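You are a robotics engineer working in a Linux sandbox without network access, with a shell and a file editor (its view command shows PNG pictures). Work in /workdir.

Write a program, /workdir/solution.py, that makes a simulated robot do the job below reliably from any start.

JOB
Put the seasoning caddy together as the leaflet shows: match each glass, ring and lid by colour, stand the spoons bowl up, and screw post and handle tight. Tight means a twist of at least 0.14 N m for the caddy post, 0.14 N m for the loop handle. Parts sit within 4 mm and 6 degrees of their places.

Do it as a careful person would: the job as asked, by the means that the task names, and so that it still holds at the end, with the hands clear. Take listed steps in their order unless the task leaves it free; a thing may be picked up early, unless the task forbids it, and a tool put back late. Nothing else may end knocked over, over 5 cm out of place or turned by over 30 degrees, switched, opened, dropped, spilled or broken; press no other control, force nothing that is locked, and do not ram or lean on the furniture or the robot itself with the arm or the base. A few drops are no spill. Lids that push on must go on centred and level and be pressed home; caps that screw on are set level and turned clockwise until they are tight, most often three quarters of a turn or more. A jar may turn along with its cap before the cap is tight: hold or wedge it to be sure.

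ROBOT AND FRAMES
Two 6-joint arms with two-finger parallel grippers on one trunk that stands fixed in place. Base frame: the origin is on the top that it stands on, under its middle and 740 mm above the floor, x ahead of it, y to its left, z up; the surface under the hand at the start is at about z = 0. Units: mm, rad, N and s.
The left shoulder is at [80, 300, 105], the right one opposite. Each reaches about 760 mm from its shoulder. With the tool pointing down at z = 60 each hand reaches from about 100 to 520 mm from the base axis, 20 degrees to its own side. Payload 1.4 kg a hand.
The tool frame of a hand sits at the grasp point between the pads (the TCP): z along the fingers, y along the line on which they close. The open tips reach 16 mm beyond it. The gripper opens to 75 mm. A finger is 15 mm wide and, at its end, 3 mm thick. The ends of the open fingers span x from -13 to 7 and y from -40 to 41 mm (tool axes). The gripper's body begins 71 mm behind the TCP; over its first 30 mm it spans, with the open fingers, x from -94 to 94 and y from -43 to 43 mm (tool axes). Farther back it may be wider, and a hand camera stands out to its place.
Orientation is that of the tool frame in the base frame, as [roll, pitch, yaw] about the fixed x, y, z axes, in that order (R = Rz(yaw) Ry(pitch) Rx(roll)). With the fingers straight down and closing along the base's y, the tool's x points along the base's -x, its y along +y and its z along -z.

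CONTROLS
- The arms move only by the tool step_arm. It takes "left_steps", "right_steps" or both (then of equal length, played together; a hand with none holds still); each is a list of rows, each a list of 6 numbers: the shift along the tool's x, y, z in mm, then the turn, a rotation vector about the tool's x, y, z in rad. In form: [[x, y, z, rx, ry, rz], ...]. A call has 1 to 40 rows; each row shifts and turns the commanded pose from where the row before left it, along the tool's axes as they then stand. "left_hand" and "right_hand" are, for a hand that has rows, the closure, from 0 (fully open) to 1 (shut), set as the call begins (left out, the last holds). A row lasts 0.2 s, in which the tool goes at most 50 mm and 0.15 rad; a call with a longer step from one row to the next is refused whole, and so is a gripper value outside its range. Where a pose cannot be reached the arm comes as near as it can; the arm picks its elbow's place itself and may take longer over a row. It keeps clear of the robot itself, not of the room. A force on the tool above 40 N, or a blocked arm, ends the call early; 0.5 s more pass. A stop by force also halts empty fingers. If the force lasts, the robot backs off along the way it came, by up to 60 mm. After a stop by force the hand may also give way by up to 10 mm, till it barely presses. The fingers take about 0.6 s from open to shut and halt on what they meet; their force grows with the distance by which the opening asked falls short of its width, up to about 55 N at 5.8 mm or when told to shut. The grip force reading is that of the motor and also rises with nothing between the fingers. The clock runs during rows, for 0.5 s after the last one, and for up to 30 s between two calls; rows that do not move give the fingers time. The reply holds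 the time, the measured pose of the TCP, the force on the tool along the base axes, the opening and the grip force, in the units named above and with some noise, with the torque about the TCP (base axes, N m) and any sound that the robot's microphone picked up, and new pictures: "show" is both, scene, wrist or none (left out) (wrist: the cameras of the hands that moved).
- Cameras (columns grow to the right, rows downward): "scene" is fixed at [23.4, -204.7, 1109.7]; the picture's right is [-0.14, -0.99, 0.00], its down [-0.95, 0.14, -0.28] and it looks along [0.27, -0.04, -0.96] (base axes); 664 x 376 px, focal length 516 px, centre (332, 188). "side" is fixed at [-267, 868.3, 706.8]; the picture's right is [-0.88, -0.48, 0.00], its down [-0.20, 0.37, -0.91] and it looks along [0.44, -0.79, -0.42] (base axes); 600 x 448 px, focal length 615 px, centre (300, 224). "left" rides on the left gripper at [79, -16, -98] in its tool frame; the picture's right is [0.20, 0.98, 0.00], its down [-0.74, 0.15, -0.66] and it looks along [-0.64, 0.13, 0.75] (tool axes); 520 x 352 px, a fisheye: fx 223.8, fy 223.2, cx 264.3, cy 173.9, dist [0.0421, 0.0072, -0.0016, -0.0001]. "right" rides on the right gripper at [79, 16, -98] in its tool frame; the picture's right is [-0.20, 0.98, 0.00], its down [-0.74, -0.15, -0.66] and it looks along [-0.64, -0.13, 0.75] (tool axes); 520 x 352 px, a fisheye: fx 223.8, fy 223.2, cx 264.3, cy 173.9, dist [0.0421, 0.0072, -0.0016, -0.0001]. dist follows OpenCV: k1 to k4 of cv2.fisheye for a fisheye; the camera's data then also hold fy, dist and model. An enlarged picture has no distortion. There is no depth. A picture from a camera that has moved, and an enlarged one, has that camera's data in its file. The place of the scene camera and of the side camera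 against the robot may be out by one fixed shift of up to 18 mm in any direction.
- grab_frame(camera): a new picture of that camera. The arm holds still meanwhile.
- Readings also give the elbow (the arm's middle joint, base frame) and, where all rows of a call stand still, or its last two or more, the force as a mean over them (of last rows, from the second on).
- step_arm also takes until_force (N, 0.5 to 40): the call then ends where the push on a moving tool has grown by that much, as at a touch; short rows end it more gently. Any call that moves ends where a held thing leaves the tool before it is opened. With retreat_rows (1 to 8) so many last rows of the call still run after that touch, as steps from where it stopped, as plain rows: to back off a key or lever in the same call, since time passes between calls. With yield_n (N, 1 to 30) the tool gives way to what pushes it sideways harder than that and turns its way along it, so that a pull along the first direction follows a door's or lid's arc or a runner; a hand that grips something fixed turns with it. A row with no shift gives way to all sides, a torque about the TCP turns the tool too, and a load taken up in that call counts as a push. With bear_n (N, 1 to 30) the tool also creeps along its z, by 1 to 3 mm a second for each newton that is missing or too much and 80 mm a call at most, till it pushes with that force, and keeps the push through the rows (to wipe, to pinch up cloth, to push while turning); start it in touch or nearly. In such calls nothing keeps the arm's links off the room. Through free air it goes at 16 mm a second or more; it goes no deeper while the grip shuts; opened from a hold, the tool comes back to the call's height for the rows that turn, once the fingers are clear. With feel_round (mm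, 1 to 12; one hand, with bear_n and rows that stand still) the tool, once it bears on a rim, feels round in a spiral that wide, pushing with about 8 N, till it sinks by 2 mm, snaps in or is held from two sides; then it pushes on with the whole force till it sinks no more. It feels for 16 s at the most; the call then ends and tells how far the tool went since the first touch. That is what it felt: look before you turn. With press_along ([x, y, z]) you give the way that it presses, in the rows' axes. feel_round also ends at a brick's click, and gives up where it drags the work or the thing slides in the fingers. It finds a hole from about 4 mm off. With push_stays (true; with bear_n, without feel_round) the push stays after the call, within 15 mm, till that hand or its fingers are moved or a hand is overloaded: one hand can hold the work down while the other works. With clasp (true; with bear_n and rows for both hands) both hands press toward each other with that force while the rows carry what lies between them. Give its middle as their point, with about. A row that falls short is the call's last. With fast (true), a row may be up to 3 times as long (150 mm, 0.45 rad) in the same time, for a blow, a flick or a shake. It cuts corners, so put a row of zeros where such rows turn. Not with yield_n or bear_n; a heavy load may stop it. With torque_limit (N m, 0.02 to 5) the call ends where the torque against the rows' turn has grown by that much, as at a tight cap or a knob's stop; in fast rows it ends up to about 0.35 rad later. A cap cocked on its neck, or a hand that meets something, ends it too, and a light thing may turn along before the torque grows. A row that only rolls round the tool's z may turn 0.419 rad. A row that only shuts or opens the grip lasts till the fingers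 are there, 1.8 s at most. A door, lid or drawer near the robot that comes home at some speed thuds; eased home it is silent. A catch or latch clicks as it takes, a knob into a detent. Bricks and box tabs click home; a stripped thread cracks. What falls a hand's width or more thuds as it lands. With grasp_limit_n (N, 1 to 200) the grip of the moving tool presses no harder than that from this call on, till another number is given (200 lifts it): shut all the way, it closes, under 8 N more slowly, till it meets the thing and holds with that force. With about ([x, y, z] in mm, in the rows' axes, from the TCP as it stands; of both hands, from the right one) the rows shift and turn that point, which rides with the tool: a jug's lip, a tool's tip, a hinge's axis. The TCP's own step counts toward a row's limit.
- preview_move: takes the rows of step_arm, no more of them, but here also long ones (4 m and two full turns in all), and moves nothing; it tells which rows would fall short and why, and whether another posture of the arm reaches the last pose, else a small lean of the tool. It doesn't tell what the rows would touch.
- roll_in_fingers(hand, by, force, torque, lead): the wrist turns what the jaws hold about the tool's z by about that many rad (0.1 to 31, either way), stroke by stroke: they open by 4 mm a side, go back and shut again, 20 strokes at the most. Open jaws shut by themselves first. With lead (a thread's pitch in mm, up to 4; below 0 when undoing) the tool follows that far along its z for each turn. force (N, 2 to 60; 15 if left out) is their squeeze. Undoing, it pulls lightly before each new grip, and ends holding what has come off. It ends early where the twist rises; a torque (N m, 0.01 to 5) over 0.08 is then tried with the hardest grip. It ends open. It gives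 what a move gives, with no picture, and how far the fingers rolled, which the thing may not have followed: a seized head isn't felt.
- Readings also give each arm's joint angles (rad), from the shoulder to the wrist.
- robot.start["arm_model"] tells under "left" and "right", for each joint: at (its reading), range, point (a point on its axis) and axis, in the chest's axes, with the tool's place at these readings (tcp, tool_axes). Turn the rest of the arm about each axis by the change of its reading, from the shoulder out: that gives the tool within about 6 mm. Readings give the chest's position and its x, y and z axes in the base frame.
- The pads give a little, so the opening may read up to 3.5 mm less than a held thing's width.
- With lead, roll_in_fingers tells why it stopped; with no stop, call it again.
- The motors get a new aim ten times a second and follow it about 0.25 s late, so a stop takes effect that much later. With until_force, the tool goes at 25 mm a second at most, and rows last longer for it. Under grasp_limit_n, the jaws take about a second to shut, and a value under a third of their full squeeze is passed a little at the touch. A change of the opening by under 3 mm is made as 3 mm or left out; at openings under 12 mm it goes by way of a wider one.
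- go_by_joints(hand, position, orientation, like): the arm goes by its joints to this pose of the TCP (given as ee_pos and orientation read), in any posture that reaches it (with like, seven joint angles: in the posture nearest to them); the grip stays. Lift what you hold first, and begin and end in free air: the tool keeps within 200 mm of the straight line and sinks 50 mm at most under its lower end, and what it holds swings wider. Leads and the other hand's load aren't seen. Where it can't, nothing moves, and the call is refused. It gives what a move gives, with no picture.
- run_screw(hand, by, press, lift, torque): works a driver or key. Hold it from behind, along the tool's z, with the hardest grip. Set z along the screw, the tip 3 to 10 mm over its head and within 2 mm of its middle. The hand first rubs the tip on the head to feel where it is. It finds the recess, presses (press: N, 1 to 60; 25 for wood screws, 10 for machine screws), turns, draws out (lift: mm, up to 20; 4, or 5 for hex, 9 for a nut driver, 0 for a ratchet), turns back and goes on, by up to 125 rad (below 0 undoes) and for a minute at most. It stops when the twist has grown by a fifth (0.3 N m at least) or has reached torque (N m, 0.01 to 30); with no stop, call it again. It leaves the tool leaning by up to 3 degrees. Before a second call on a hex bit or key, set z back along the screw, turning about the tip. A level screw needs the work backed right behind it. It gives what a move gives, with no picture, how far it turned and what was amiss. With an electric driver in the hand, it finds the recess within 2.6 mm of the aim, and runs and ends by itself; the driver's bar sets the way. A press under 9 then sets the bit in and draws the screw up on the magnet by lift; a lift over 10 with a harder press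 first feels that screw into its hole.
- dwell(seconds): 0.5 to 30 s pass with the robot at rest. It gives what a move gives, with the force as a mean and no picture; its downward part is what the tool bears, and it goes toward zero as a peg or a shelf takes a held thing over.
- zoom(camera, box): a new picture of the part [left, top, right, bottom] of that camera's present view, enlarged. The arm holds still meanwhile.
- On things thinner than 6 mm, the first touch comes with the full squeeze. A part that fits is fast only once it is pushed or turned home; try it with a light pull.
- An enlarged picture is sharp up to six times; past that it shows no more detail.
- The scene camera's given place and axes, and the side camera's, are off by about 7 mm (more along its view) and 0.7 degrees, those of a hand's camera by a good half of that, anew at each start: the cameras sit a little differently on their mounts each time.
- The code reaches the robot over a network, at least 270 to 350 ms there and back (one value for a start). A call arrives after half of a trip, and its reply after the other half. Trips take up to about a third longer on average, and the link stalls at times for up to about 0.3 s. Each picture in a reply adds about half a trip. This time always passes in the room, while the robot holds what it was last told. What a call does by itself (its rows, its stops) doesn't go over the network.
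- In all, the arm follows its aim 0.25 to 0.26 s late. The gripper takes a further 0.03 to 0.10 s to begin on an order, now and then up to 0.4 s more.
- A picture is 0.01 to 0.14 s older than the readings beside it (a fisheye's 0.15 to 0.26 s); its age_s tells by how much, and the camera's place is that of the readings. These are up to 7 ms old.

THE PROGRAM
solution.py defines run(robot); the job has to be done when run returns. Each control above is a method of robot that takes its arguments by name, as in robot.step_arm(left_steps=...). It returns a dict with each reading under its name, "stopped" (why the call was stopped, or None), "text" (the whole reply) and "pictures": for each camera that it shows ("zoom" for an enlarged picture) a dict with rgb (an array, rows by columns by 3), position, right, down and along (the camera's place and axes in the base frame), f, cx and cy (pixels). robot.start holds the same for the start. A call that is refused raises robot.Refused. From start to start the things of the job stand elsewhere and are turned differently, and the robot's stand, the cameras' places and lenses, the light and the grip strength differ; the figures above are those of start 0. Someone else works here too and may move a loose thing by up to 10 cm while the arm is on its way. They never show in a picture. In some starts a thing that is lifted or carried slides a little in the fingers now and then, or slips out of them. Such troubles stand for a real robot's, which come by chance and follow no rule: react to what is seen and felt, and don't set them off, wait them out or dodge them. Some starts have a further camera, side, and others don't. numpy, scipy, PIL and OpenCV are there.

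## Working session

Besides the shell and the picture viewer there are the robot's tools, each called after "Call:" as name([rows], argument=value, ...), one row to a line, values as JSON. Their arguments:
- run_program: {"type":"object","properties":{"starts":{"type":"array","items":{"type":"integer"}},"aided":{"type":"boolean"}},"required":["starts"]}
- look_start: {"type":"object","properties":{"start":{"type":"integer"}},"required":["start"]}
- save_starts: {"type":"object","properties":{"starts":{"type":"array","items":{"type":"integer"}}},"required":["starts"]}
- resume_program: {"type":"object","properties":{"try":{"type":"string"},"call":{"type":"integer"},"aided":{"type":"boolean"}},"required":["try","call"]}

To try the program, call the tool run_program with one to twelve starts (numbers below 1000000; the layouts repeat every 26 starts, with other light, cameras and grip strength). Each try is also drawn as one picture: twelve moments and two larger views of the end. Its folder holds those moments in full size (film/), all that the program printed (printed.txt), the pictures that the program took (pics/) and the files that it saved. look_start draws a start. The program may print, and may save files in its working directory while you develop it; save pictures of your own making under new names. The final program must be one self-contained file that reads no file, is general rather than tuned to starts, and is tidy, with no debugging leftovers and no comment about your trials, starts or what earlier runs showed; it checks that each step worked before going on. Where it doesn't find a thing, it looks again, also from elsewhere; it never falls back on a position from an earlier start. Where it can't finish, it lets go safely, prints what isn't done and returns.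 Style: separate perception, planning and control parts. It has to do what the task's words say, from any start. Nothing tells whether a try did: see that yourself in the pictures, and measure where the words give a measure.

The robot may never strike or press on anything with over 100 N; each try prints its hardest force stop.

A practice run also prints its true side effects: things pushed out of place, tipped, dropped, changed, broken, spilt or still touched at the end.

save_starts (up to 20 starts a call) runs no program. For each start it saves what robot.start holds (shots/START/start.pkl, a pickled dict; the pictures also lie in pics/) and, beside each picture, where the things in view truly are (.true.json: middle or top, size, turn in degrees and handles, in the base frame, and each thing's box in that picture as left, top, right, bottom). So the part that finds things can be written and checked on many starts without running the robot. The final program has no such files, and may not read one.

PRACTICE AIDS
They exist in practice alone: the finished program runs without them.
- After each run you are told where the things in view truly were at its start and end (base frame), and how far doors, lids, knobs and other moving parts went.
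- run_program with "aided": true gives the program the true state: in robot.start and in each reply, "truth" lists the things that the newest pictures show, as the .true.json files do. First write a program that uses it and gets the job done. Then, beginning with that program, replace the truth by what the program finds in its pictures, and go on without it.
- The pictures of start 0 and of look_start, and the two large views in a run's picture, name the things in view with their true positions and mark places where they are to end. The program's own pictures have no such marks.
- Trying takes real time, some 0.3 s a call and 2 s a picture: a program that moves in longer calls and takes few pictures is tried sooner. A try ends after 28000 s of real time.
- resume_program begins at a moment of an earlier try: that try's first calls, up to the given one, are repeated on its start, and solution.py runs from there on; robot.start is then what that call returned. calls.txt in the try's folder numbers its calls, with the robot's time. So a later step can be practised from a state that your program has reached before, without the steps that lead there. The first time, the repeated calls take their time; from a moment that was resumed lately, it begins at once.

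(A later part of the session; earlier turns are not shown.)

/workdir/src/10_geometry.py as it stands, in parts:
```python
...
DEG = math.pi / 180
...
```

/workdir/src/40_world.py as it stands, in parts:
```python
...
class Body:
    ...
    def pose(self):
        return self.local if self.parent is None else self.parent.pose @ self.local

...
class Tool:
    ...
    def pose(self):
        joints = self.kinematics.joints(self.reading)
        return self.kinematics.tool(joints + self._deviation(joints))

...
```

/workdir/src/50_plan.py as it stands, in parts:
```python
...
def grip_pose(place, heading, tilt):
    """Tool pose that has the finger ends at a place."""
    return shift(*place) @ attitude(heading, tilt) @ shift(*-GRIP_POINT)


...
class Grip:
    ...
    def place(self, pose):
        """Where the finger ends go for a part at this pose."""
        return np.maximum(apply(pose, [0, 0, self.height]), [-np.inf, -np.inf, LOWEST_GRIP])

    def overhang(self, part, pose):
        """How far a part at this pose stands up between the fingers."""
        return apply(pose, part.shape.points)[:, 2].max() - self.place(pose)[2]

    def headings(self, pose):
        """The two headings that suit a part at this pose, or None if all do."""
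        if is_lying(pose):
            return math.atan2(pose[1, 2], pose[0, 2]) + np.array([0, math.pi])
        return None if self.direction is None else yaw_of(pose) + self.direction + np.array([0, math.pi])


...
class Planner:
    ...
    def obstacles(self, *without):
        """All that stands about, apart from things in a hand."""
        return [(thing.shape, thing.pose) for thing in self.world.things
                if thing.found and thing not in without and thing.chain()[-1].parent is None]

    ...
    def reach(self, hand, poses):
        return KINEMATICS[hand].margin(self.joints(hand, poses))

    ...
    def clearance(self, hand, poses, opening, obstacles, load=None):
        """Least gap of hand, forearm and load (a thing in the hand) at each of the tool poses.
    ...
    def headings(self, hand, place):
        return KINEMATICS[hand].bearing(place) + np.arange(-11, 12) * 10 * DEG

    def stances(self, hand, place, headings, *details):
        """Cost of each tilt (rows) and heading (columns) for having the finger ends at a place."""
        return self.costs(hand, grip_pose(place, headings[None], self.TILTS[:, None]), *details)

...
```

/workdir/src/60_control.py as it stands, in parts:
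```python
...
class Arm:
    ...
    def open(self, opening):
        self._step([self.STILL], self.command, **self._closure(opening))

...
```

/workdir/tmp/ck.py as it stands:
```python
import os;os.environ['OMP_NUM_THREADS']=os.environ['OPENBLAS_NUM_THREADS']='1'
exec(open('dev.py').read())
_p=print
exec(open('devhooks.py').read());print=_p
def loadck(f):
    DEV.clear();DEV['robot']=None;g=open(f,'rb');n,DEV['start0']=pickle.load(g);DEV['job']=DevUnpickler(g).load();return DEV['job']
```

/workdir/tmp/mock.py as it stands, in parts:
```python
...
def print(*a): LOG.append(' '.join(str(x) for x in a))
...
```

```bash
cd /workdir && awk '/at call 491/,/at call 531/' runs/021_start1/log.txt | grep -v "measure scene" | cut -c1-170 | head -20; echo ....; awk '/at call 566/,/at call 605/' runs/021_start6/log.txt | grep -v "measure scene" | cut -c1-170 | head -20; grep -h "^pick" runs/021_start{1,2,6,12}/log.txt | sed -E 's/Grip\(.*\)//' | tr '\n' ';'
```

```text
== checkpoint 11 spoon 4 at call 491, clock 1075.7, real 1663
pick spoon 4 right Grip(height=62, width=8.7, direction=0.0, penalty=0.0) 272 40 11.0
   [493] measure right spoon rack: ok q 0.79 d [-6.   0.7 -3.9] [0.5 1.8 0.6] m20 slant 0.1 
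   [493] measure right spoon 4: ok q 0.84 d [-1.7  0.3 -0.4] [ 0.6  1.3 -3.6] m2 slant 1.4 T[ 463 -537   63] y-89 t0 err[27.8 14.6 -0.7]
   [495] measure right spoon rack: ok q 0.96 d [ 3.1 -5.   0.3] [-0.2 -0.7  0.2] m32 slant 0.0 
   [495] measure right spoon 4: ok q 0.84 d [ 3.1 -0.6  0.2] [-0.4 -0.6  2. ] m20 slant 0.9 T[ 463 -537   63] y-89 t0 err[32.4 11.  -0.6]
grip error [ 1.28  1.    1.46  0.   -0.   -0.  ]
width 7.5 41.7
   [500] measure right spoon 4: ok q 0.93 d [-0.2  0.2 -0.5] [-0.  -0.  -0.4] m1 slant 1.0 T[ 464 -536  101] y-91 t1 err[32.4  9.6 -0.2]
   [503] measure right ring frame: ok q 0.52 0.55 d [0.3 1.2 1.7] [ 0.1 -0.1  0.2] m1 slant 0.3 T[ 257 -144   42] y-86 t0 err[19.5  8.2 -0.1]
   [503] measure right foot: ok q 1.00 d [0.1 0.1 0.2] [ 0. -0.  0.] m1 slant 0.3 T[ 257 -143   40] y-56 t0 err[19.6  7.9 -0.1]
   [503] measure right spoon 4: ok q 0.93 d [-0.4 -0.7  0.5] [-0.1 -0.4  0.2] m1 slant 1.0 T[ 339 -143  135] y67 t2 err[19.8 11.9 -0.8]
offset [18.82 -3.67 58.15] slant 1.0 force [1.2, 0.3, 0.6]
   [506] measure right ring frame: ok q 0.64 0.63 d [ 0.1 -0.4  0.6] [-0.  -0.2  0.1] m1 slant 0.3 T[ 257 -144   42] y-86 t0 err[19.4  8.1 -0.1]
   [506] measure right foot: ok q 1.00 d [ 0.1 -0.1  0.3] [-0.  -0.1  0. ] m1 slant 0.3 T[ 257 -143   40] y-56 t0 err[19.5  7.8 -0.1]
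   [506] measure right spoon 4: ok q 0.96 d [-0.  -0.2  0.3] [-0.1 -0.1  0.1] m0 slant 0.3 T[ 319 -141  116] y67 t1 err[19.5 10.4 -1.1]
offset [-1.35 -2.38 38.85] slant 0.3 force [0.5, 0.1, 0.3]
   [508] measure right ring frame: ok q 0.47 0.39 d [ 1.7  0.4 -0.6] [ 0.3 -0.  -2.1] m7 slant 0.3 T[ 257 -144   42] y-86 t0 err[21.   8.3 -0.1]
   [508] measure right foot: NO q 0.00 d [-0. -0. -0.] [0. 0. 0.] m0 slant 0.3 T[ 257 -143   40] y-56 t0 err[21.   8.  -0.1]
   [508] measure right spoon 4: ok q 0.87 d [ 0.2  0.5 -0.4] [-0.1  0.3  0.2] m1 slant 0.1 T[ 318 -140  116] y68 t1 err[20.6 10.5  0.1]
....
== checkpoint 12 spoon 3 at call 566, clock 1242.1, real 1869
pick spoon 3 right Grip(height=62, width=8.7, direction=0.0, penalty=0.0) 300 35 9.5
   [568] measure right spoon rack: ok q 0.93 d [-0.  -3.9 -3.9] [-0.1 -0.1 -0.1] m17 slant 0.1 
   [568] measure right spoon 3: ok q 0.88 d [ 0.8  0.1 -0. ] [ 0.6  1.2 -5.9] m1 slant 1.3 T[ 447 -417   63] y-60 t0 err[-12.5  -4.1  -0.7]
   [570] measure right spoon rack: ok q 0.99 d [ 0.1 -0.1 -1.8] [-0.1  0.1  0.1] m4 slant 0.1 
   [570] measure right spoon 3: ok q 0.73 d [ 0.9 -0.4 -0.2] [-0.   0.4  3.9] m6 slant 1.4 T[ 447 -417   63] y-60 t0 err[-11.8  -4.4  -0.8]
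grip error [-0.87  1.93 -0.15 -0.01 -0.01  0.01]
width 7.3 42.5
   [575] measure right spoon 3: ok q 0.77 d [-0.4 -0.1  1.4] [0.2 0.1 0.9] m2 slant 1.1 T[ 447 -417  100] y-59 t1 err[-10.7  -2.2   1.4]
   [578] measure right ring frame: ok q 0.73 d [-1.   3.2  1.4] [0.3 0.1 0.4] m5 slant 0.2 T[340  -7  42] y-90 t0 err[-8.7 -1.8  0.2]
   [578] measure right foot: ok q 0.94 d [ 0.   0.5 -0.1] [ 0.  0. -0.] m1 slant 0.2 T[340  -7  40] y-81 t0 err[-8.5 -1.3  0.2]
   [578] measure right spoon 3: ok q 0.83 d [ 0.2 -0.1  0.1] [ 0.3 -0.1  0. ] m1 slant 0.9 T[426 -13 140] y71 t1 err[-8.2 -1.3 -1. ]
offset [23.38 -6.34 62.52] slant 0.9 force [-0.1, -0.9, 0.2]
   [581] measure right ring frame: ok q 0.64 0.66 d [ 0.8 -0.9  0. ] [-0.2  0.  -0.1] m0 slant 0.2 T[340  -7  42] y-90 t0 err[-8.6 -1.8  0.2]
   [581] measure right foot: ok q 0.96 d [ 0.1 -0.7  0.6] [-0.  0. -0.] m2 slant 0.2 T[340  -7  40] y-81 t0 err[-8.2 -1.3  0.2]
   [581] measure right spoon 3: ok q 0.79 d [0.2 0.8 0.1] [-0.1  0.6  0.4] m1 slant 0.0 T[405  -5 116] y73 t1 err[-8.5 -1.7 -0.4]
offset [ 1.15  1.72 39.06] slant 0.0 force [-1.0, 0.8, -0.3]
   [584] measure right ring frame: ok q 0.65 0.66 d [ 0.4 -0.7  0.5] [-0.1 -0.1  0.2] m0 slant 0.2 T[340  -7  42] y-90 t0 err[-8.5 -1.8  0.2]
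   [584] measure right foot: ok q 1.00 d [ 0.1 -0.6  0.6] [ 0.  0. -0.] m2 slant 0.2 T[340  -7  40] y-81 t0 err[-8.2 -1.3  0.2]
   [584] measure right spoon 3: ok q 0.83 d [0.2 0.7 0.2] [-0.1  0.6  0.5] m1 slant 0.3 T[404  -7 115] y72 t1 err[-8.1 -1.5 -0.1]
pick ring frame right  44 20 7.1;pick post left  -5 30 3.6;pick yellow glass right  78 20 3.6;pick red glass right  -7 15 3.5;pick white glass right  -3 10 6.6;pick white glass right  44 10 7.1;pick green glass right  -49 0 10.0;pick yellow lid right  59 20 5.8;pick red lid right  -20 20 5.5;pick white lid right  -25 20 5.5;pick green lid right  -50 -15 12.0;pick loop handle left  378 40 3.8;pick spoon 4 right  272 40 11.0;pick spoon 3 right  273 25 10.5;pick spoon 2 right  272 30 9.5;pick spoon 1 right  272 30 9.4;pick ring frame left  -33 15 6.9;pick post left  35 20 3.2;pick red glass right  20 25 4.0;pick green glass left  -77 20 3.5;pick white glass right  25 30 4.7;pick yellow glass right  118 45 6.4;pick red lid right  10 25 5.7;pick green lid right  58 20 6.0;pick white lid right  12 20 5.5;pick yellow lid left  -10 -20 12.6;pick loop handle left  399 30 2.9;pick loop handle left  323 50 7.8;pick loop handle right  68 30 6.1;pick ring frame left  -31 20 7.1;pick post left  30 20 3.1;pick red glass right  22 20 3.6;pick yellow glass right  80 20 3.4;pick green glass left  -72 30 5.1;pick white glass right  25 10 8.9;pick red lid right  10 20 5.5;pick yellow lid left  -63 20 6.1;pick green lid left  -108 50 8.8;pick green lid right  -2 -15 10.5;pick white lid right  8 20 5.4;pick loop handle left  352 25 3.0;pick spoon 4 right  300 30 10.2;pick spoon 3 right  300 35 9.5;pick spoon 2 right  300 30 9.3;pick spoon 1 right  300 25 7.8;pick ring frame right  41 15 6.9;pick post left  36 30 4.6;pick yellow glass right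  66 20 3.5;pick green glass left  -34 20 3.6;
```

```bash
cd /workdir && awk '/at call 491/,/at call 531/' runs/021_start1/log.txt | grep -v "measure scene" | cut -c1-170 | sed -n '21,30p'; echo ....; awk '/at call 566/,/at call 605/' runs/021_start6/log.txt | grep -v "measure scene" | cut -c1-170 | sed -n '21,32p'; cat mont.py | head -20
```

```text
offset [-3.12  1.26 39.98] slant 0.1 force [0.7, -0.1, 0.4]
   [510] measure right ring frame: ok q 0.51 0.54 d [-0.2  0.7 -0.5] [ 0.4  0.2 -0.1] m2 slant 0.3 T[ 257 -144   42] y-86 t0 err[21.   8.3 -0.1]
   [510] measure right foot: NO q 0.00 d [ 0.  0. -0.] [-0. -0. -0.] m0 slant 0.3 T[ 257 -143   40] y-56 t0 err[21.1  8.  -0.1]
   [510] measure right spoon 4: ok q 0.95 d [ 0.1  0.3 -0.1] [-0.1  0.1  0.1] m0 slant 0.4 T[ 319 -142  116] y68 t1 err[20.4 10.4  0.2]
offset [-2.33 -0.85 40.13] slant 0.4 force [0.6, 0.0, -0.5]
   [513] measure right ring frame: ok q 0.51 0.43 d [-0.1  0.4 -0.2] [ 0.2 -0.1  0.1] m1 slant 0.3 T[ 257 -144   42] y-86 t0 err[21.   8.2 -0.1]
   [513] measure right foot: NO q 0.00 d [ 0.  0. -0.] [0. 0. 0.] m0 slant 0.3 T[ 257 -143   40] y-56 t0 err[21.   7.9 -0.1]
   [513] measure right spoon 4: ok q 0.95 d [ 0.  -0.2  0.1] [-0.1 -0.   0.1] m0 slant 0.3 T[ 321 -143  115] y67 t1 err[20.  10.6 -0.1]
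offset [-0.88 -1.53 38.77] slant 0.3 force [-1.6, -1.0, -0.8]
   [515] measure right ring frame: ok q 0.73 d [-0.8 -1.1  0.5] [-0.  -0.2  2.1] m4 slant 0.3 T[ 257 -144   42] y-86 t0 err[19.7  7.2 -0.1]
....
offset [ 0.24 -0.3  38.42] slant 0.3 force [-2.2, -0.3, -1.1]
   [586] measure right ring frame: ok q 0.75 d [ 0.4 -0.4 -0.2] [-0.1 -0.  -0.1] m1 slant 0.2 T[340  -7  42] y-90 t0 err[-8.5 -1.8  0.2]
   [586] measure right foot: ok q 0.97 d [0.2 0.1 0.1] [-0. -0. -0.] m1 slant 0.2 T[340  -7  40] y-81 t0 err[-8.2 -1.3  0.2]
   [586] measure right spoon 3: ok q 0.74 d [ 0.1  0.5 -0.2] [-0.   0.3  0.1] m0 slant 0.2 T[405  -6  97] y72 t1 err[-8.  -1.6 -0.2]
offset [ 1.59  1.   20.33] slant 0.2 force [-0.9, -0.3, -0.7]
pressed to 20.3
   [590] measure right ring frame: NO q 0.00 0.00 d [0. 0. 0.] [-0.  0. -0.] m0 slant 0.2 T[340  -7  42] y-90 t0 err[-8.5 -1.8  0.2]
   [590] measure right foot: NO q 0.00 0.00 d [-0. -0.  0.] [-0. -0. -0.] m0 slant 0.2 T[340  -7  40] y-81 t0 err[-8.2 -1.3  0.2]
   [590] measure right spoon 3: ok q 0.67 d [-1.2 -0.1 -0.2] [-1.  -0.3  2.8] m1 slant 1.1 T[404  -7  78] y73 t0 err[-7.9 -1.3 -1.5]
Trouble: the foot is not seen where it should be.
   [605] search scene foot: ok q 0.82 0.24 0.20 0.18 c [0.35 0.27 0.22 0.22] d [-10.3  -0.4   4. ] [0.1 0.2 0. ] m2 slant 0.0 T[340  -7  40] y-81 t0 err[-8.3 -3.   0. ]
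== checkpoint 13 spoon 2 at call 605, clock 1313.8, real 1964
import sys
from PIL import Image
def mont(files, out, cols=2, scale=1.0):
    ims=[Image.open(f).convert('RGB') if isinstance(f,str) else Image.fromarray(f) for f in files]
    ims=[i.resize((int(i.width*scale),int(i.height*scale)),Image.LANCZOS) if scale!=1 else i for i in ims]
    w=max(i.width for i in ims);h=max(i.height for i in ims)
    rows=(len(ims)+cols-1)//cols
    M=Image.new('RGB',(w*cols,h*rows))
    for k,i in enumerate(ims): M.paste(i,((k%cols)*w,(k//cols)*h))
    M.save(out)
if __name__=='__main__':
    mont(sys.argv[4:],sys.argv[1],int(sys.argv[2]),float(sys.argv[3]))
```

```bash
cd /workdir && python3 mont.py tmp/m.png 3 0.7 runs/021_start1/v0508.jpg runs/021_start1/v0513.jpg runs/021_start6/v0590.jpg runs/021_start6/v0319.jpg runs/021_start6/v0283.jpg runs/021_start6/v0321.jpg && python3 -c "
from PIL import Image;print(Image.open('/workdir/tmp/m.png').size)"; awk '/at call 491/,/at call 531/' runs/021_start1/log.txt | grep -v "measure scene" | cut -c1-170 | sed -n '31,42p'
```

```text
(1092, 728)
   [515] measure right foot: ok q 1.00 d [ 0.2 -0.3  0.2] [-0.  -0.  -0.1] m0 slant 0.3 T[ 257 -143   40] y-56 t0 err[19.9  6.7 -0.1]
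   [515] measure right spoon 4: ok q 0.86 d [ 0.1  0.2 -0.2] [ 0.  -0.1  0.1] m0 slant 0.8 T[ 321 -140   98] y67 t1 err[20.  10.3 -1.3]
offset [ 1.18  0.9  20.59] slant 0.8 force [1.6, 0.1, 0.5]
pressed to 20.6
   [519] measure right ring frame: NO q 0.00 0.00 d [-0. -0. -0.] [-0.  0.  0.] m0 slant 0.3 T[ 257 -144   42] y-86 t0 err[19.6  7.1 -0.1]
   [519] measure right foot: NO q 0.00 0.00 d [-0. -0. -0.] [-0. -0. -0.] m0 slant 0.3 T[ 257 -143   40] y-56 t0 err[19.9  6.7 -0.1]
   [519] measure right spoon 4: ok q 0.69 d [-1.4  0.2 -0.3] [-0.7 -1.1 -4.5] m1 slant 1.3 T[ 321 -139   78] y67 t0 err[19.9 10.  -1.9]
Trouble: the foot is not seen where it should be.
   [531] search scene foot: ok q 0.78 0.23 0.78 0.78 c [0.35 0.22 0.35 0.35] d [-47.6   0.8   7. ] [-0.1  0.   0. ] m24 slant 0.0 T[ 257 -143   40] y-56 t0 err[19.8  7.5 
== checkpoint 12 spoon 3 at call 531, clock 1155.6, real 1793
```

View /workdir/tmp/m.png

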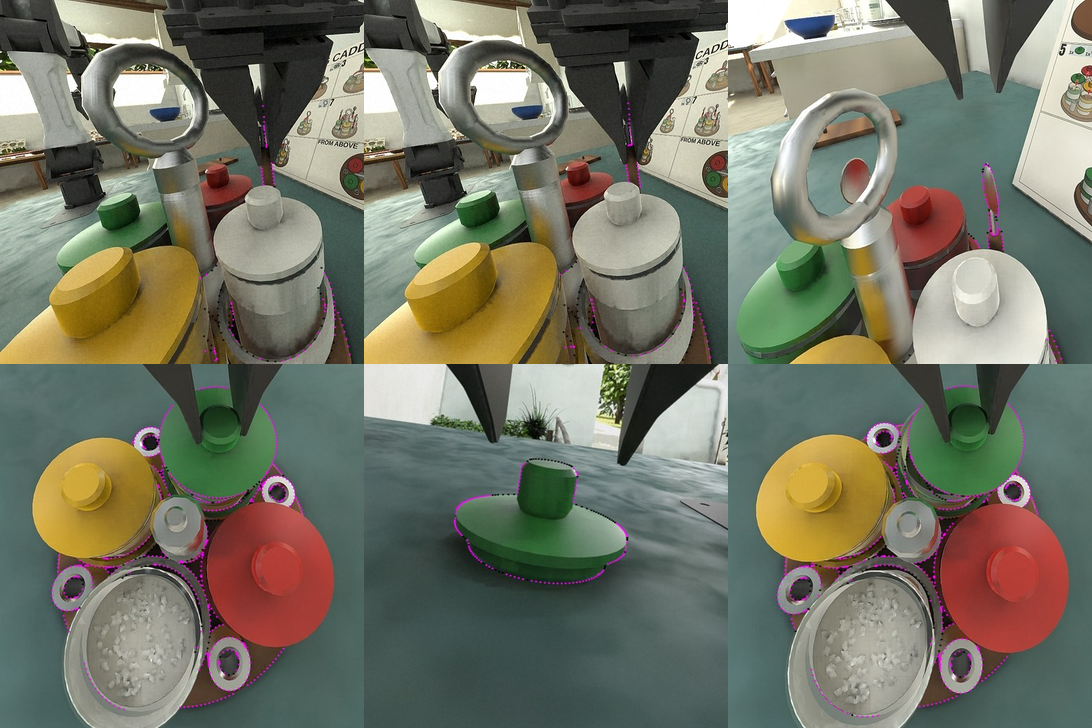

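```bash
cd /workdir && cat > tmp/a1.py <<'E'
exec(open('tmp/ck.py').read())
job=loadck('runs/021_start6/ck_0278.pkl');w=job.world;p=job.planner
step=[s for s in job.steps if s.part.name=='green lid'][0];part=step.part;grip=step.standing[0]
for t in w.things: print(t.name,t.pose[:3,3].round(),end='; ')
print()
hand='right';obst=p.obstacles(part)
src=grip.place(part.pose);H=p.headings(hand,src)
lifts=np.linspace(0,min(grip.overhang(part,part.pose)+12,40),3)
tk=p.stances(hand,src,H,grip.pick_opening,lifts,obst,[(part.shape,part.pose)])
poses=grip_pose(src,H[None],p.TILTS[:,None])
print('heading',(H/DEG).round()[::2])
for r in range(6,18):
    print('tilt %3.0f'%(p.TILTS[r]/DEG),'cost',tk[r][::2].round(1),'\n      reach',(p.reach(hand,poses[r])[::2]/DEG).round(),'clr',p.clearance(hand,poses[r],grip.pick_opening,obst)[::2].round())
tg=grip.place(step.seat.pose());E=p.headings(hand,tg)
pl=p.stances(hand,tg,E,grip.release_opening,step.seat.lifts(),obst)
print([(round(p.TILTS[r]/DEG),pl[r].min().round(1),round(E[pl[r].argmin()]/DEG)) for r in range(6,18)])
E
python3 tmp/a1.py
```

```text
foot [332.  -9.   0.]; ring frame [332. -10.  16.]; spoon rack [ 407. -438.   -0.]; stand [355. 437.   0.]; leaflet [ 505. -108.    0.]; red lid [363.  21.  86.]; white lid [ 346. -258.    0.]; green lid [ 185. -304.    0.]; yellow lid [300. -41.  86.]; red glass [362.  21.  16.]; white glass [365. -41.  16.]; green glass [299.  23.  16.]; yellow glass [299. -41.  16.]; post [332.  -9.  68.]; loop handle [402. 430.  12.]; spoon 1 [ 328. -482.    5.]; spoon 2 [ 381. -452.    5.]; spoon 3 [ 433. -423.    5.]; spoon 4 [ 485. -393.    5.]; 
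heading [-112.  -92.  -72.  -52.  -32.  -12.    8.   28.   48.   68.   88.  108.]
tilt -25 cost [inf 5.2 5.1 5.1 5.  5.  5.  5.  5.  5.1 5.2 inf] 
      reach [26. 27. 26. 24. 22. 21. 21. 22. 24. 26. 27. 26.] clr [10. 26. 26. 26. 26. 26. 26. 26. 26. 26. 26. 10.]
tilt -20 cost [inf 5.4 4.6 4.5 4.5 4.5 4.5 4.5 4.5 4.6 5.4 inf] 
      reach [26. 28. 27. 25. 24. 24. 24. 24. 25. 27. 28. 26.] clr [10. 27. 27. 27. 27. 27. 27. 27. 27. 27. 27. 10.]
tilt -15 cost [inf 7.7 4.2 4.1 4.  4.  4.  4.  4.1 4.2 7.8 inf] 
      reach [26. 28. 28. 27. 26. 26. 26. 26. 27. 28. 28. 26.] clr [10. 28. 28. 28. 25. 23. 23. 25. 28. 28. 28. 10.]
tilt -10 cost [ inf 17.8  3.9  3.8  4.8  inf  inf  4.7  3.7  3.9 18.5  inf] 
      reach [26. 28. 28. 28. 28. 28. 28. 28. 28. 28. 28. 26.] clr [10. 27. 28. 28.  8. -0. -1.  8. 27. 28. 27. 10.]
tilt  -5 cost [inf inf 3.7 3.5 inf inf inf inf 3.4 3.6 inf inf] 
      reach [26. 28. 29. 30. 30. 30. 30. 30. 30. 29. 28. 26.] clr [ 10.  25.  29.  25.  -6. -23. -23.  -6.  16.  29.  25.   9.]
tilt   0 cost [inf inf 3.6 3.3 inf inf inf inf 6.5 3.5 inf inf] 
      reach [25. 27. 29. 31. 32. 32. 32. 32. 31. 29. 27. 25.] clr [ 10.  24.  29.  15. -17. -44. -44. -17.   5.  29.  24.  10.]
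tilt   5 cost [ inf  inf  7.2 13.1  inf  inf  inf  inf  inf  7.2  inf  inf] 
      reach [19. 27. 29. 31. 32. 32. 32. 32. 31. 29. 27. 23.] clr [ 10.  24.  27.   2. -24. -60. -60. -25.  -5.  27.  24.  10.]
tilt  10 cost [inf inf inf inf inf inf inf inf inf inf inf inf] 
      reach [12. 26. 29. 29. 29. 29. 29. 29. 29. 29. 26. 16.] clr [ 10.  25.  22.  -5. -31. -56. -57. -31. -11.  22.  25.  10.]
tilt  15 cost [inf inf inf inf inf inf inf inf inf inf inf inf] 
      reach [ 4. 24. 28. 28. 27. 27. 27. 27. 28. 28. 24.  8.] clr [ 10.  24.  17.  -2. -47. -48. -48. -47.  -9.  17.  24.  10.]
tilt  20 cost [inf inf inf inf inf inf inf inf inf inf inf inf] 
      reach [-3. 17. 27. 26. 25. 24. 24. 25. 26. 27. 21.  1.] clr [ 10.  25.  14.   5. -65. -66. -66. -65.  -1.  14.  25.  10.]
tilt  25 cost [inf inf inf inf inf inf inf inf inf inf inf inf] 
      reach [-10.   9.  25.  25.  23.  22.  22.  23.  25.  25.  13.  -6.] clr [ 11.  24.  12.  -3. -72. -85. -85. -82.  -3.  12.  24.  11.]
tilt  30 cost [inf inf inf inf inf inf inf inf inf inf inf inf] 
      reach [-17.   1.  22.  24.  21.  19.  19.  21.  24.  23.   5. -13.] clr [  15.   25.   10.  -10.  -66. -106. -105.  -76.  -10.   10.   25.   15.]
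[(-25, np.float64(6.4), 163), (-20, np.float64(6.3), 163), (-15, np.float64(6.5), 163), (-10, np.float64(6.9), 163), (-5, np.float64(7.8), 163), (0, np.float64(inf), -57), (5, np.float64(inf), -57), (10, np.float64(5.0), 53), (15, np.float64(2.7), 53), (20, np.float64(2.7), 53), (25, np.float64(2.7), 53), (30, np.float64(2.9), 53)]
```

```bash
cd /workdir && awk '/at call 336/,/at call 9999/' runs/021_start2/log.txt | grep -v -E "measure scene|foot:|ring frame:" | cut -c1-185 | sed -n '4,60p'; ls runs/021_start2 | grep -v "^v0" | tr '\n' ' '
```

```text
   [339] measure left loop handle: ok q 0.81 d [-2.3 -1.9  0.2] [-0.1 -0.4  0.2] m2 slant 0.2 T[344 522  51] y-50 t0 err[11.1 -7.3 -0. ]
   [342] measure left stand: ok q 0.97 d [ 1.5 -0.3 -0.4] [ 0.1 -0.  -0.2] m3 slant 0.1 
   [342] measure left loop handle: ok q 0.83 d [ 0.4 -0.4  0.4] [-0.1 -0.1 -0.1] m1 slant 0.2 T[344 522  51] y-50 t0 err[11.7 -7.5  0.1]
grip error [-0.54  0.09 -0.04  0.01 -0.01 -0.  ]
width 58.3 40.4
   [347] measure left loop handle: ok q 0.74 d [0.2 0.8 0.1] [-0.3 -0.7 -0.2] m2 slant 0.5 T[343 521  88] y-50 t1 err[11.6 -6.8  0.3]
   [348] TEXT heard: thud
   [348] TEXT stopped in row 25 (left hand): the held thing left the tool; the commanded pose is now the measured one
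   [348] SOUND heard thud
Trouble: the left arm was stopped: stopped in row 25 (left hand): the held thing left the tool; the commanded pose is now the measured one.
   [351] measure left post: ok q 0.88 d [0.1 0.1 0.4] [ 0.1 -0.1 -0. ] m1 slant 0.2 T[346  16 100] y-143 t0 err[ 5.  -6.6 -0.6]
   [351] measure left loop handle: NO q 0.05 0.21 d [ -9.8   5.9 -23.4] [ 8.8  1.9 -2.9] m29 slant 0.3 T[341 293   8] y-42 t96 err[  11.9 -283.3  188.3]
offset [ 1.98  0.11 37.9 ] slant 0.3 force [0.7, -1.0, -0.1]
   [353] measure left post: ok q 0.90 d [0.  0.4 0.5] [ 0.  0. -0.] m2 slant 0.2 T[346  16 100] y-143 t0 err[ 5.  -6.5 -0.6]
   [353] measure left loop handle: NO q 0.11 0.23 d [-8.1  6.7 -6.9] [ 3.7  1.  -0.6] m9 slant 0.3 T[341 293   8] y-42 t96 err[   8.7 -284.7  166.4]
offset [-1.2  -1.09 15.99] slant 0.3 force [1.1, -1.7, 0.8]
   [356] measure left post: ok q 0.95 d [0.1 0.4 0.4] [-0.  0. -0.] m3 slant 0.1 T[346  16 100] y-143 t0 err[ 4.9 -6.5 -0.5]
   [356] measure left loop handle: NO q 0.13 0.23 d [-6.7  5.4 -6.1] [ 2.6  1.  -0.6] m7 slant 0.3 T[341 293   8] y-42 t96 err[  10.2 -284.1  162.6]
offset [ 0.07 -0.53 12.13] slant 0.3 force [0.7, -0.3, 0.4]
   [358] measure left post: ok q 0.88 d [ 0.1  0.1 -0.1] [0.  0.1 0. ] m0 slant 0.1 T[346  16 100] y-143 t0 err[ 4.9 -6.5 -0.6]
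   [358] measure left loop handle: NO q 0.32 0.34 d [ 20.6 -18.7 -16.6] [-33.6   0.5  -4.5] m34 slant 0.6 T[341 293   8] y-42 t96 err[   8.4 -282.4  130.6]
offset [ -1.9    1.35 -19.8 ] slant 0.6 force [1.8, -1.1, 0.3]
pressed to -19.8
   [362] measure left post: ok q 0.94 d [-0.3 -0.4  0.1] [-0.  -0.1 -0. ] m3 slant 0.1 T[346  16 100] y-143 t0 err[ 4.9 -6.4 -0.5]
   [362] measure left loop handle: NO q 0.23 0.20 d [0.6 1.  0.1] [-1.   0.7 -8.2] m13 slant 0.1 T[341 293   8] y-42 t96 err[  10.  -283.4  150.5]
Trouble: the loop handle is not seen where it should be.
   [370] search scene loop handle: NO q 0.21 0.15 0.45 0.04 c [0.04 0.07 0.03 0.07] d [ 13.3 -10.4  -7.5] [-0.2  0.  16.2] m17 slant 0.1 T[341 293   8] y-42 t96 err[  10.2 -283.1  150.5
   [372] measure left post: NO q 0.00 0.00 d [-0.  0.  0.] [-0. -0. -0.] m0 slant 0.1 T[346  16 100] y-143 t0 err[ 5.1 -6.  -0.5]
   [372] measure left loop handle: NO q 0.31 0.27 d [-2.9  1.6 -4.3] [ 0.1 -0.7 -5. ] m13 slant 0.1 T[341 293   8] y-42 t96 err[  10.2 -283.1  150.5]
Trouble: the loop handle is not seen where it should be.
   [380] search scene loop handle: NO q 0.29 0.17 0.47 0.41 c [0.06 0.06 0.02 0.05] d [14.1 -9.9 -8.8] [-0.2  0.  16.4] m18 slant 0.1 T[341 293   8] y-42 t96 err[  10.3 -282.8  150.5]
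   [382] measure right post: ok q 0.97 d [ 1.9 -1.9  0.7] [ 0.  -0.  -0.1] m5 slant 0.1 T[346  16 100] y-143 t0 err[ 5.6 -5.8 -0.6]
   [382] measure right loop handle: ok q 0.27 0.44 d [ -1.   -1.4 -11.9] [-0.3 -3.9  2.8] m21 slant 3.9 T[341 293   8] y-42 t96 err[   7.4 -286.6  138.5]
pick loop handle left Grip(height=43, width=58, direction=1.5707963267948966, penalty=0.0) 323 50 7.8
   [385] measure left post: ok q 1.00 d [-0.3 -0.5  0.9] [-0.2  0.1 -0. ] m0 slant 0.1 T[346  16 100] y-143 t0 err[ 5.5 -5.8 -0.6]
   [385] measure left loop handle: NO q 0.17 0.31 d [-2.9  5.3 -0.3] [  3.1   2.4 -74.9] m49 slant 3.9 T[341 293   8] y-42 t96 err[   7.4 -286.5  138.5]
Trouble: the loop handle is not seen where it should be.
   [394] search scene loop handle: NO q 0.31 0.44 0.29 0.03 c [0.05 0.01 0.04 0.07] d [18.2 -7.5 -8. ] [-0.2  0.1 15.7] m21 slant 3.9 T[341 293   8] y-42 t96 err[   7.4 -286.3  138.6]
   [396] search left loop handle: NO q 0.05 0.04 0.15 0.17 c [0.88 0.81 0.93 0.86] d [-2.1 -3.9 -6.8] [ 0.  -1.9  0.2] m3 slant 3.9 T[341 293   8] y-42 t96 err[   7.4 -286.3  138.6]
   [401] search scene loop handle: NO q 0.29 0.37 0.27 0.03 c [0.06 0.01 0.04 0.07] d [18.4 -7.1 -7.1] [-0.2  0.2 15.5] m21 slant 3.9 T[341 293   8] y-42 t96 err[   7.4 -286.3  138.6]
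   [403] search left loop handle: NO q 0.00 0.00 0.00 0.00 c [0.9  0.92 0.06 0.9 ] d [-0.5 -0.6 -0.2] [-0.  -0.3  0. ] m0 slant 3.9 T[341 293   8] y-42 t96 err[   7.4 -286.3  138.6]
   [408] search scene loop handle: NO q 0.27 0.33 0.28 0.06 c [0.05 0.01 0.04 0.07] d [18.4 -7.  -7. ] [-0.1  0.1 15.7] m21 slant 3.9 T[341 293   8] y-42 t96 err[   7.4 -286.3  138.6]
   [410] search left loop handle: NO q 0.00 0.00 0.00 0.00 c [0.   0.22 0.28 0.  ] d [-0.  0. -0.] [ 0. -0. -0.] m0 slant 3.9 T[341 293   8] y-42 t96 err[   7.4 -286.3  138.6]
   [415] search scene loop handle: NO q 0.21 0.15 0.30 0.35 c [0.86 0.9  0.85 0.88] d [-0.   0.8  0.3] [ 0.  -0.  -9.8] m2 slant 3.9 T[341 293   8] y-42 t96 err[   7.4 -286.3  138.6]
   [418] search right loop handle: NO q 0.15 0.15 0.08 0.06 c [0.81 0.77 0.73 0.89] d [-6.7 -1.8 -0.3] [-0.  -0.   2.7] m2 slant 3.9 T[341 293   8] y-42 t96 err[   7.4 -286.3  138.6]
   [423] search scene loop handle: NO q 0.17 0.48 0.29 0.03 c [0.04 0.01 0.04 0.06] d [18.4 -6.6 -6.6] [-0.1  0.1 14.4] m20 slant 3.9 T[341 293   8] y-42 t96 err[   7.4 -286.3  138.6]
   [425] search right loop handle: NO q 0.00 0.00 0.26 0.00 c [0.22 0.11 0.28 0.06] d [-5.1 10.1  0.9] [-0.   0.  -5.3] m6 slant 3.9 T[341 293   8] y-42 t96 err[   7.4 -286.3  138.6]
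   [430] search scene loop handle: NO q 0.20 0.49 0.28 0.03 c [0.04 0.01 0.04 0.07] d [18.3 -7.  -7.4] [-0.2  0.1 14.4] m20 slant 3.9 T[341 293   8] y-42 t96 err[   7.4 -286.3  138.6]
   [432] search right loop handle: NO q 0.00 0.00 0.00 0.00 c [0.   0.   0.11 0.06] d [0. 0. 0.] [-0.  0.  0.] m0 slant 3.9 T[341 293   8] y-42 t96 err[   7.4 -286.3  138.6]
   [437] search scene loop handle: ok q 0.46 0.25 0.40 0.38 c [0.89 0.84 0.91 0.92] d [7.5 2.6 2.7] [ -0.1  -0.  -14.6] m7 slant 0.1 T[341 293   8] y-42 t96 err[ -16.6 -401.9   31. ]
pick loop handle right Grip(height=43, width=58, direction=1.5707963267948966, penalty=0.0) 68 30 6.1
   [439] measure right loop handle: NO q 0.20 0.27 d [13.4 14.3 15.3] [-2.2  2.1 -3.4] m12 slant 0.1 T[341 293   8] y-42 t96 err[ -16.6 -401.9   31. ]
Trouble: the loop handle is not seen where it should be.
   [448] search scene loop handle: NO q 0.31 0.29 0.19 0.48 c [0.03 0.1  0.06 0.07] d [-9.7 -6.6  1.9] [0.1 0.  5.6] m7 slant 0.2 T[341 293   8] y-42 t96 err[ -16.6 -401.7   31. ]
   [450] search left loop handle: no candidates
   [455] search scene loop handle: NO q 0.33 0.27 0.16 0.40 c [0.03 0.1  0.06 0.07] d [-8.2 -3.4  2.6] [ 0.2  0.  -3.9] m5 slant 0.2 T[341 293   8] y-42 t96 err[ -16.6 -401.7   31. ]
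   [457] search left loop handle: NO q 0.14 0.00 0.15 0.00 c [0.82 0.89 0.8  0.93] d [ 2.  -1.  -0.7] [-0.  -4.9  0.6] m1 slant 0.2 T[341 293   8] y-42 t96 err[ -16.6 -401.7   31. ]
calls.txt cases.pkl ck_0009.pkl ck_0031.pkl ck_0050.pkl ck_0134.pkl ck_0163.pkl ck_0187.pkl ck_0215.pkl ck_0237.pkl ck_0258.pkl ck_0286.pkl ck_0308.pkl ck_0336.pkl ck_0481.pkl film film.png log.txt pics printed.txt solution.py steps.pkl trace.txt 
```

```bash
cd /workdir && cat tmp/mock.py; cat tmp/t3.py | head -40
```

```text
"""Kinematic mock: python3 tmp/mock.py first last [seed]; tests planning feasibility."""
import os;os.environ['OMP_NUM_THREADS']=os.environ['OPENBLAS_NUM_THREADS']='1'
exec(open('dev.py').read())
import traceback
LAY=pickle.load(open('tmp/layouts.pkl','rb'));_print=print;LOG=[]
def print(*a): LOG.append(' '.join(str(x) for x in a))
def checkpoint(l): pass
class Mock:
    class Refused(Exception): pass
    def __init__(s,start):
        s.start=start;s.pose={h:read_pose(start,h) for h in HANDS};s.open={h:75. for h in HANDS};s.clock=0;s.job=None;s.worst=99;s.note=''
    def step_arm(s,**kw):
        h='left' if 'left_steps' in kw else 'right';stopped=None;text='';job=s.job;arm=job.arms[h];poses=[]
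        if h+'_hand' in kw: s.open[h]=75*(1-kw[h+'_hand'])
        for r in kw[h+'_steps']:
            s.pose[h]=s.pose[h]@twist(r);s.clock+=max(.2,norm(np.array(r[:3]))/25*('until_force' in kw));poses.append(s.pose[h])
            k=KINEMATICS[h];q=k.joints(s.pose[h])
            if np.minimum(q-k.LOW,k.HIGH-q).min()<-.003 or pose_distance(k.tool(q),s.pose[h])>1: text='out of reach'
        if 'torque_limit' in kw and s.step.part.pose[2,3]-s.step.seat.position[2]<.3:
            s.pose[h]=poses[0];poses=poses[:1];stopped='twist asked';text='now the measured'
        if s.open[h]>0 or arm.load is not None:
            k=KINEMATICS[h];true=k.tool(k.joints(np.array(poses))+arm.tool.errors[:6])
            g=job.planner.clearance(h,true,s.open[h],job.planner.obstacles(s.step.part if s.step else None)).min()
            if g<s.worst and s.step:
                s.worst=g;obs=[t for t in job.world.things if t.found and t is not (s.step.part if s.step else None) and t.chain()[-1].parent is None]
                p=true[job.planner.clearance(h,true,s.open[h],[(t.shape,t.pose) for t in obs]).argmin()];cen,rad=hand_spheres(s.open[h])
                d=[(t.shape.distance(apply(inverse(t.pose)@p,cen))-rad,t.name) for t in obs];d,name=min(d,key=lambda x:x[0].min())
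                fn=[f.name for f in traceback.extract_stack() if '70_job' in f.filename][-1]
                s.note=f'({fn} {name} {cen[d.argmin()].round().astype(int)} h{heading_of(p)/DEG:.0f})' if d.min()<g+.5 else f'({fn} own)'
        s.clock+=.9
        out={'stopped':stopped,'text':text}
        for x in HANDS: out.update({x+'_ee_pos':s.pose[x][:3,3],x+'_orientation':Rotation.from_matrix(s.pose[x][:3,:3]).as_euler('xyz'),x+'_opening':s.open[x],x+'_contact_force':[0,0,0],x+'_wrist_torque':[0,0,0],x+'_finger_force':0})
        return out
def fill(w,lay,rng,jit):
    T=lay['things'];get=lambda n:[t for t in T if n in t['name']]
    P=lambda t,yaw=0:shift(*t['centre'][:2])@turn('z',yaw)
    put=lambda th,p,par=None:w.put(th,par,p,spread(.1),ON_TABLE)
    put(w.foot,shift(*rng.normal(size=2)*jit*.3)@P(get('foot')[0]));f=get('ring frame')[0];put(w.frame,P(f,(f['yaw']+rng.normal()*jit*.3)*DEG));put(w.leaflet,lay['leaflet'])
    for c,n in dict(red='chilli',white='sugar',yellow='fish',green='vinegar').items():
        put(w.glasses[c],P(get(n)[0]));put(w.lids[c],P(get(c+' lid')[0]))
    a,b=(np.array(get(n)[0]['centre'][:2]) for n in ('post','handle'));put(w.stand,shift(*(a+b)/2)@turn('z',math.atan2(*(b-a)[::-1])))
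    S=sorted(get('spoon'),key=lambda t:t['centre'][0]);a,b=(np.array(S[k]['centre'][:2]) for k in (0,3));put(w.rack,shift(*(a+b)/2)@turn('z',math.atan2(*(b-a)[::-1])))
    w.seek('scene',None)
def nudge(job,thing,rng,far=100):
    w=job.world
    for _ in range(50):
        d=rng.uniform(30,far);a=rng.uniform(0,6.3);p=shift(d*math.cos(a),d*math.sin(a))@thing.pose
        if p[0,3]>60 and gaps(apply(p,thing.shape.points)[None],0.,job.planner.obstacles(*[t for t in w.things if thing in t.chain()])+ROBOT_PARTS)[0]>12:
            thing.local=p;return
def trial(s,seed,mode=''):
    rng=np.random.default_rng(seed*100+s);r=Mock(pickle.load(open(f'shots/{s}/start.pkl','rb')));job=r.job=Job(r);w=job.world;r.step=None
    def look(h,*t):
        r.clock+=.6
        for x in t: x.sure=True
        return [True]*len(t)
    w.look=look;w.calibrate_camera=lambda h:True
    for t in w.tools.values(): t.errors[:6]=rng.normal(size=6)*Tool.OFFSET_SPREAD*.8*(seed>0)
    done=[]
    def survey():
        if not done: fill(w,LAY[s],rng,20*(seed>0));done.append(1)
    w.survey=survey
    def shut(arm,part,grip,sq): arm.close(sq);r.open[arm.hand]=grip.width-1;arm._step([arm.STILL],arm.command)
    job.shut=shut
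    for a in job.arms.values():
        a.press=lambda pose,f,a=a:a.follow([pose],25.,until_force=f)
        a.STIFFNESS=1e9
    job.begin();line=[];ok=True
    for step in job.steps:
        r.step=step;r.worst=99;n=len(LOG);t0=time.time();p=step.part
        if 'n' in mode and p.parent is None and rng.random()<.5: nudge(job,p,rng)
        if 'f' in mode and p.lying:
            old=p.pose
            for _ in range(200):
                c=old[:2,3]+rng.uniform(0,.8)*(w.foot.pose[:2,3]-old[:2,3])+rng.normal(size=2)*30
                q=shift(*c)@turn('z',rng.uniform(0,6.3))@p.lying_pose()
                if gaps(apply(q,p.shape.points)[None],0.,job.planner.obstacles(p)+ROBOT_PARTS)[0]>10: w.put(p,None,q,spread(.1),ON_TABLE);break
        try: job.perform(step)
        except Exception as e: LOG.append(traceback.format_exc() if not isinstance(e,Trouble) else 'FAIL '+str(e));ok=False
        pk=' '.join(f'{t.hand[0]}{t.tilt/DEG:.0f}' for t in step.tried);sw=[l[6:] for l in LOG[n:] if l.startswith('swing')]
        tr=sorted(set(l for l in LOG[n:] if l.startswith(('Trouble','Traceback'))))
        line.append(f"{''.join(x[0] for x in p.name.split())}:{pk} g{r.worst:.0f}"+(r.note if r.worst<3.5 else '')+(' '+sw[0].replace('  ',' ') if sw and 'v' in mode else '')+(f' {tr} at {p.pose[:3,3]}' if tr else ''))
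        if not ok:
            for a in job.arms.values():
                if a.load: a.load=None;a.tool.payload=0
            w.put(p,step.seat.base,shift(*step.seat.place),spread(.1),IN_HOLE)
            for h in HANDS: r.pose[h]=job.arms[h].command=w.tools[h].reading=w.tools[h].reading_for(job.planner.parking(h));job.parked.add(h)
    r.step=step;r.worst=99;job.review();[job.stand_down(a) for a in job.arms.values()];line.append('rev g%.0f'%r.worst)
    _print(s,seed,'OK' if ok else 'FAIL','t%.0f'%r.clock,' | '.join(line),flush=True)
    return job
if __name__=='__main__':
    for seed in eval(sys.argv[2]):
        for s in eval(sys.argv[1]): trial(s,seed,sys.argv[3] if len(sys.argv)>3 else '')
exec(open('dev.py').read())
exec(open('devhooks.py').read());RESUME=None
import os
run=sys.argv[1];print=_print
m=load(run,'mosaic.pkl');cs=load(run,'cases.pkl')
os.chdir('tmp')
class R: start=m['start'];Refused=Exception
job=dev_begin(R());DEV['robot'].truth=cs[0]['truth']
w=job.world;w.scene_view=lambda:View(m['rgb'],Lens(**m['lens']),m['table'])
w.survey();print(step_between(picture_pose(m['start']['pictures']['scene']),w.cameras['scene'].pose));dev_end()
```

```bash
cd /workdir && for d in runs/01[7-9]* runs/02*; do echo -n "$d: "; grep -E "^(pressed to|pick|Trouble)" $d/log.txt | sed -E 's/^pick ([a-z]+ ?[a-z0-9]*) .*/|\1/; s/pressed to //; s/^Trouble.*/T/' | tr '\n' ' '; echo; done; ls runs/010* -d | head -20; ls runs/010_start0 | head
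```

```text
runs/017_start0: 0.2 force [-0.5  0.5 -0.4] 10.3 force [ 0.2 -0.3 -0.1] 4.8 force [-0.9  3.1 -2.6] 
runs/017_start1: -0.2 force [-0.6 -0.4 -0.4] 
runs/017_start2: -0.9 force [-0.5  0.9 -0.8] 4.3 force [ 0.9 -0.3 -0.1] 23.9 force [-1.   0.6 -3.3] 0.2 force [0.1 0.9 0.8] -0.3 force [-0.4 -0.9 -1.1] -0.5 force [-0.4  0.5  0.4] 0.8 force [-0.3  0.2 -0.6] 
runs/017_start3: -1.1 force [-0.6  0.7 -0.2] 4.0 force [0.7 1.  0.9] -1.4 force [ 0.6 -0.2 -0.8] 
runs/018_start2: 
runs/019_start0: |ring frame -0.1 |post left 11.3 5.1 |yellow glass 0.2 |white glass 1.7 |green glass 0.9 |green glass -0.2 |red glass T |red glass 1.0 |yellow lid -1.0 |white lid -2.3 |white lid -8.4 |white lid -3.9 |white lid T T |white lid -3.6 |white lid -0.9 T 
runs/019_start1: |ring frame -0.4 |post left 4.3 |yellow glass 0.2 |white glass 1.1 |green glass 0.8 |red glass 0.8 |yellow lid -0.9 |white lid -1.9 T T T T T T T 
runs/019_start4: |ring frame 0.0 |post left 9.6 4.4 |yellow glass 0.3 |white glass 1.0 |green glass 0.9 |red glass 0.9 |yellow lid -0.8 |yellow lid 0.8 |white lid -1.5 |green lid 1.4 |red lid -1.0 |red lid -7.8 |red lid T T T T T 
runs/019_start8: |ring frame 57.2 -0.8 |post left 4.2 T |yellow glass 0.1 |white glass 1.1 |green glass -0.0 |red glass 1.0 |yellow lid -0.5 |white lid -1.1 |green lid -1.5 |red lid -1.8 |loop handle 4.3 T |loop handle 4.3 |spoon 1 15.7 |spoon 2 17.6 T |spoon 3 19.2 |spoon 4 18.9 
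runs/020_start0: 
runs/020_start1: 
runs/021_start1: |ring frame -0.6 |post left 4.4 |yellow glass -0.3 |red glass -0.0 |white glass T |white glass 0.5 |green glass T 0.3 |yellow lid -0.6 |red lid 1.2 |white lid 0.5 |green lid 0.2 |loop handle 4.7 |spoon 4 20.6 T |spoon 3 16.8 |spoon 2 16.5 |spoon 1 17.2 
runs/021_start12: |ring frame -0.5 |post left 4.5 |yellow glass -0.6 |green glass T T T T T T T 
runs/021_start2: |ring frame -0.9 |post left 4.5 |red glass 0.4 |green glass -0.4 |white glass -0.3 |yellow glass 0.9 |red lid 0.1 |green lid 0.6 |white lid -0.2 |yellow lid -0.3 |loop handle T -19.8 T T |loop handle T |loop handle T T 
runs/021_start6: |ring frame -0.7 |post left 4.8 |red glass -0.1 |yellow glass -0.4 |green glass -0.9 |white glass 0.5 |red lid -0.1 |yellow lid -0.4 |green lid T |green lid 9.2 7.3 7.7 T 6.3 7.4 7.2 T 1.6 |white lid 1.1 |loop handle 4.4 |spoon 4 17.5 |spoon 3 20.3 T |spoon 2 18.3 |spoon 1 16.9 
runs/010_start0
runs/010_start1
runs/010_start2
runs/010_start3
runs/010_start5
runs/010_start8
calls.txt
cases.pkl
film
film.png
mosaic.pkl
pics
printed.txt
solution.py
v0009.jpggrep: runs/020_start0/log.txt: No such file or directory
grep: runs/020_start1/log.txt: No such file or directory
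```

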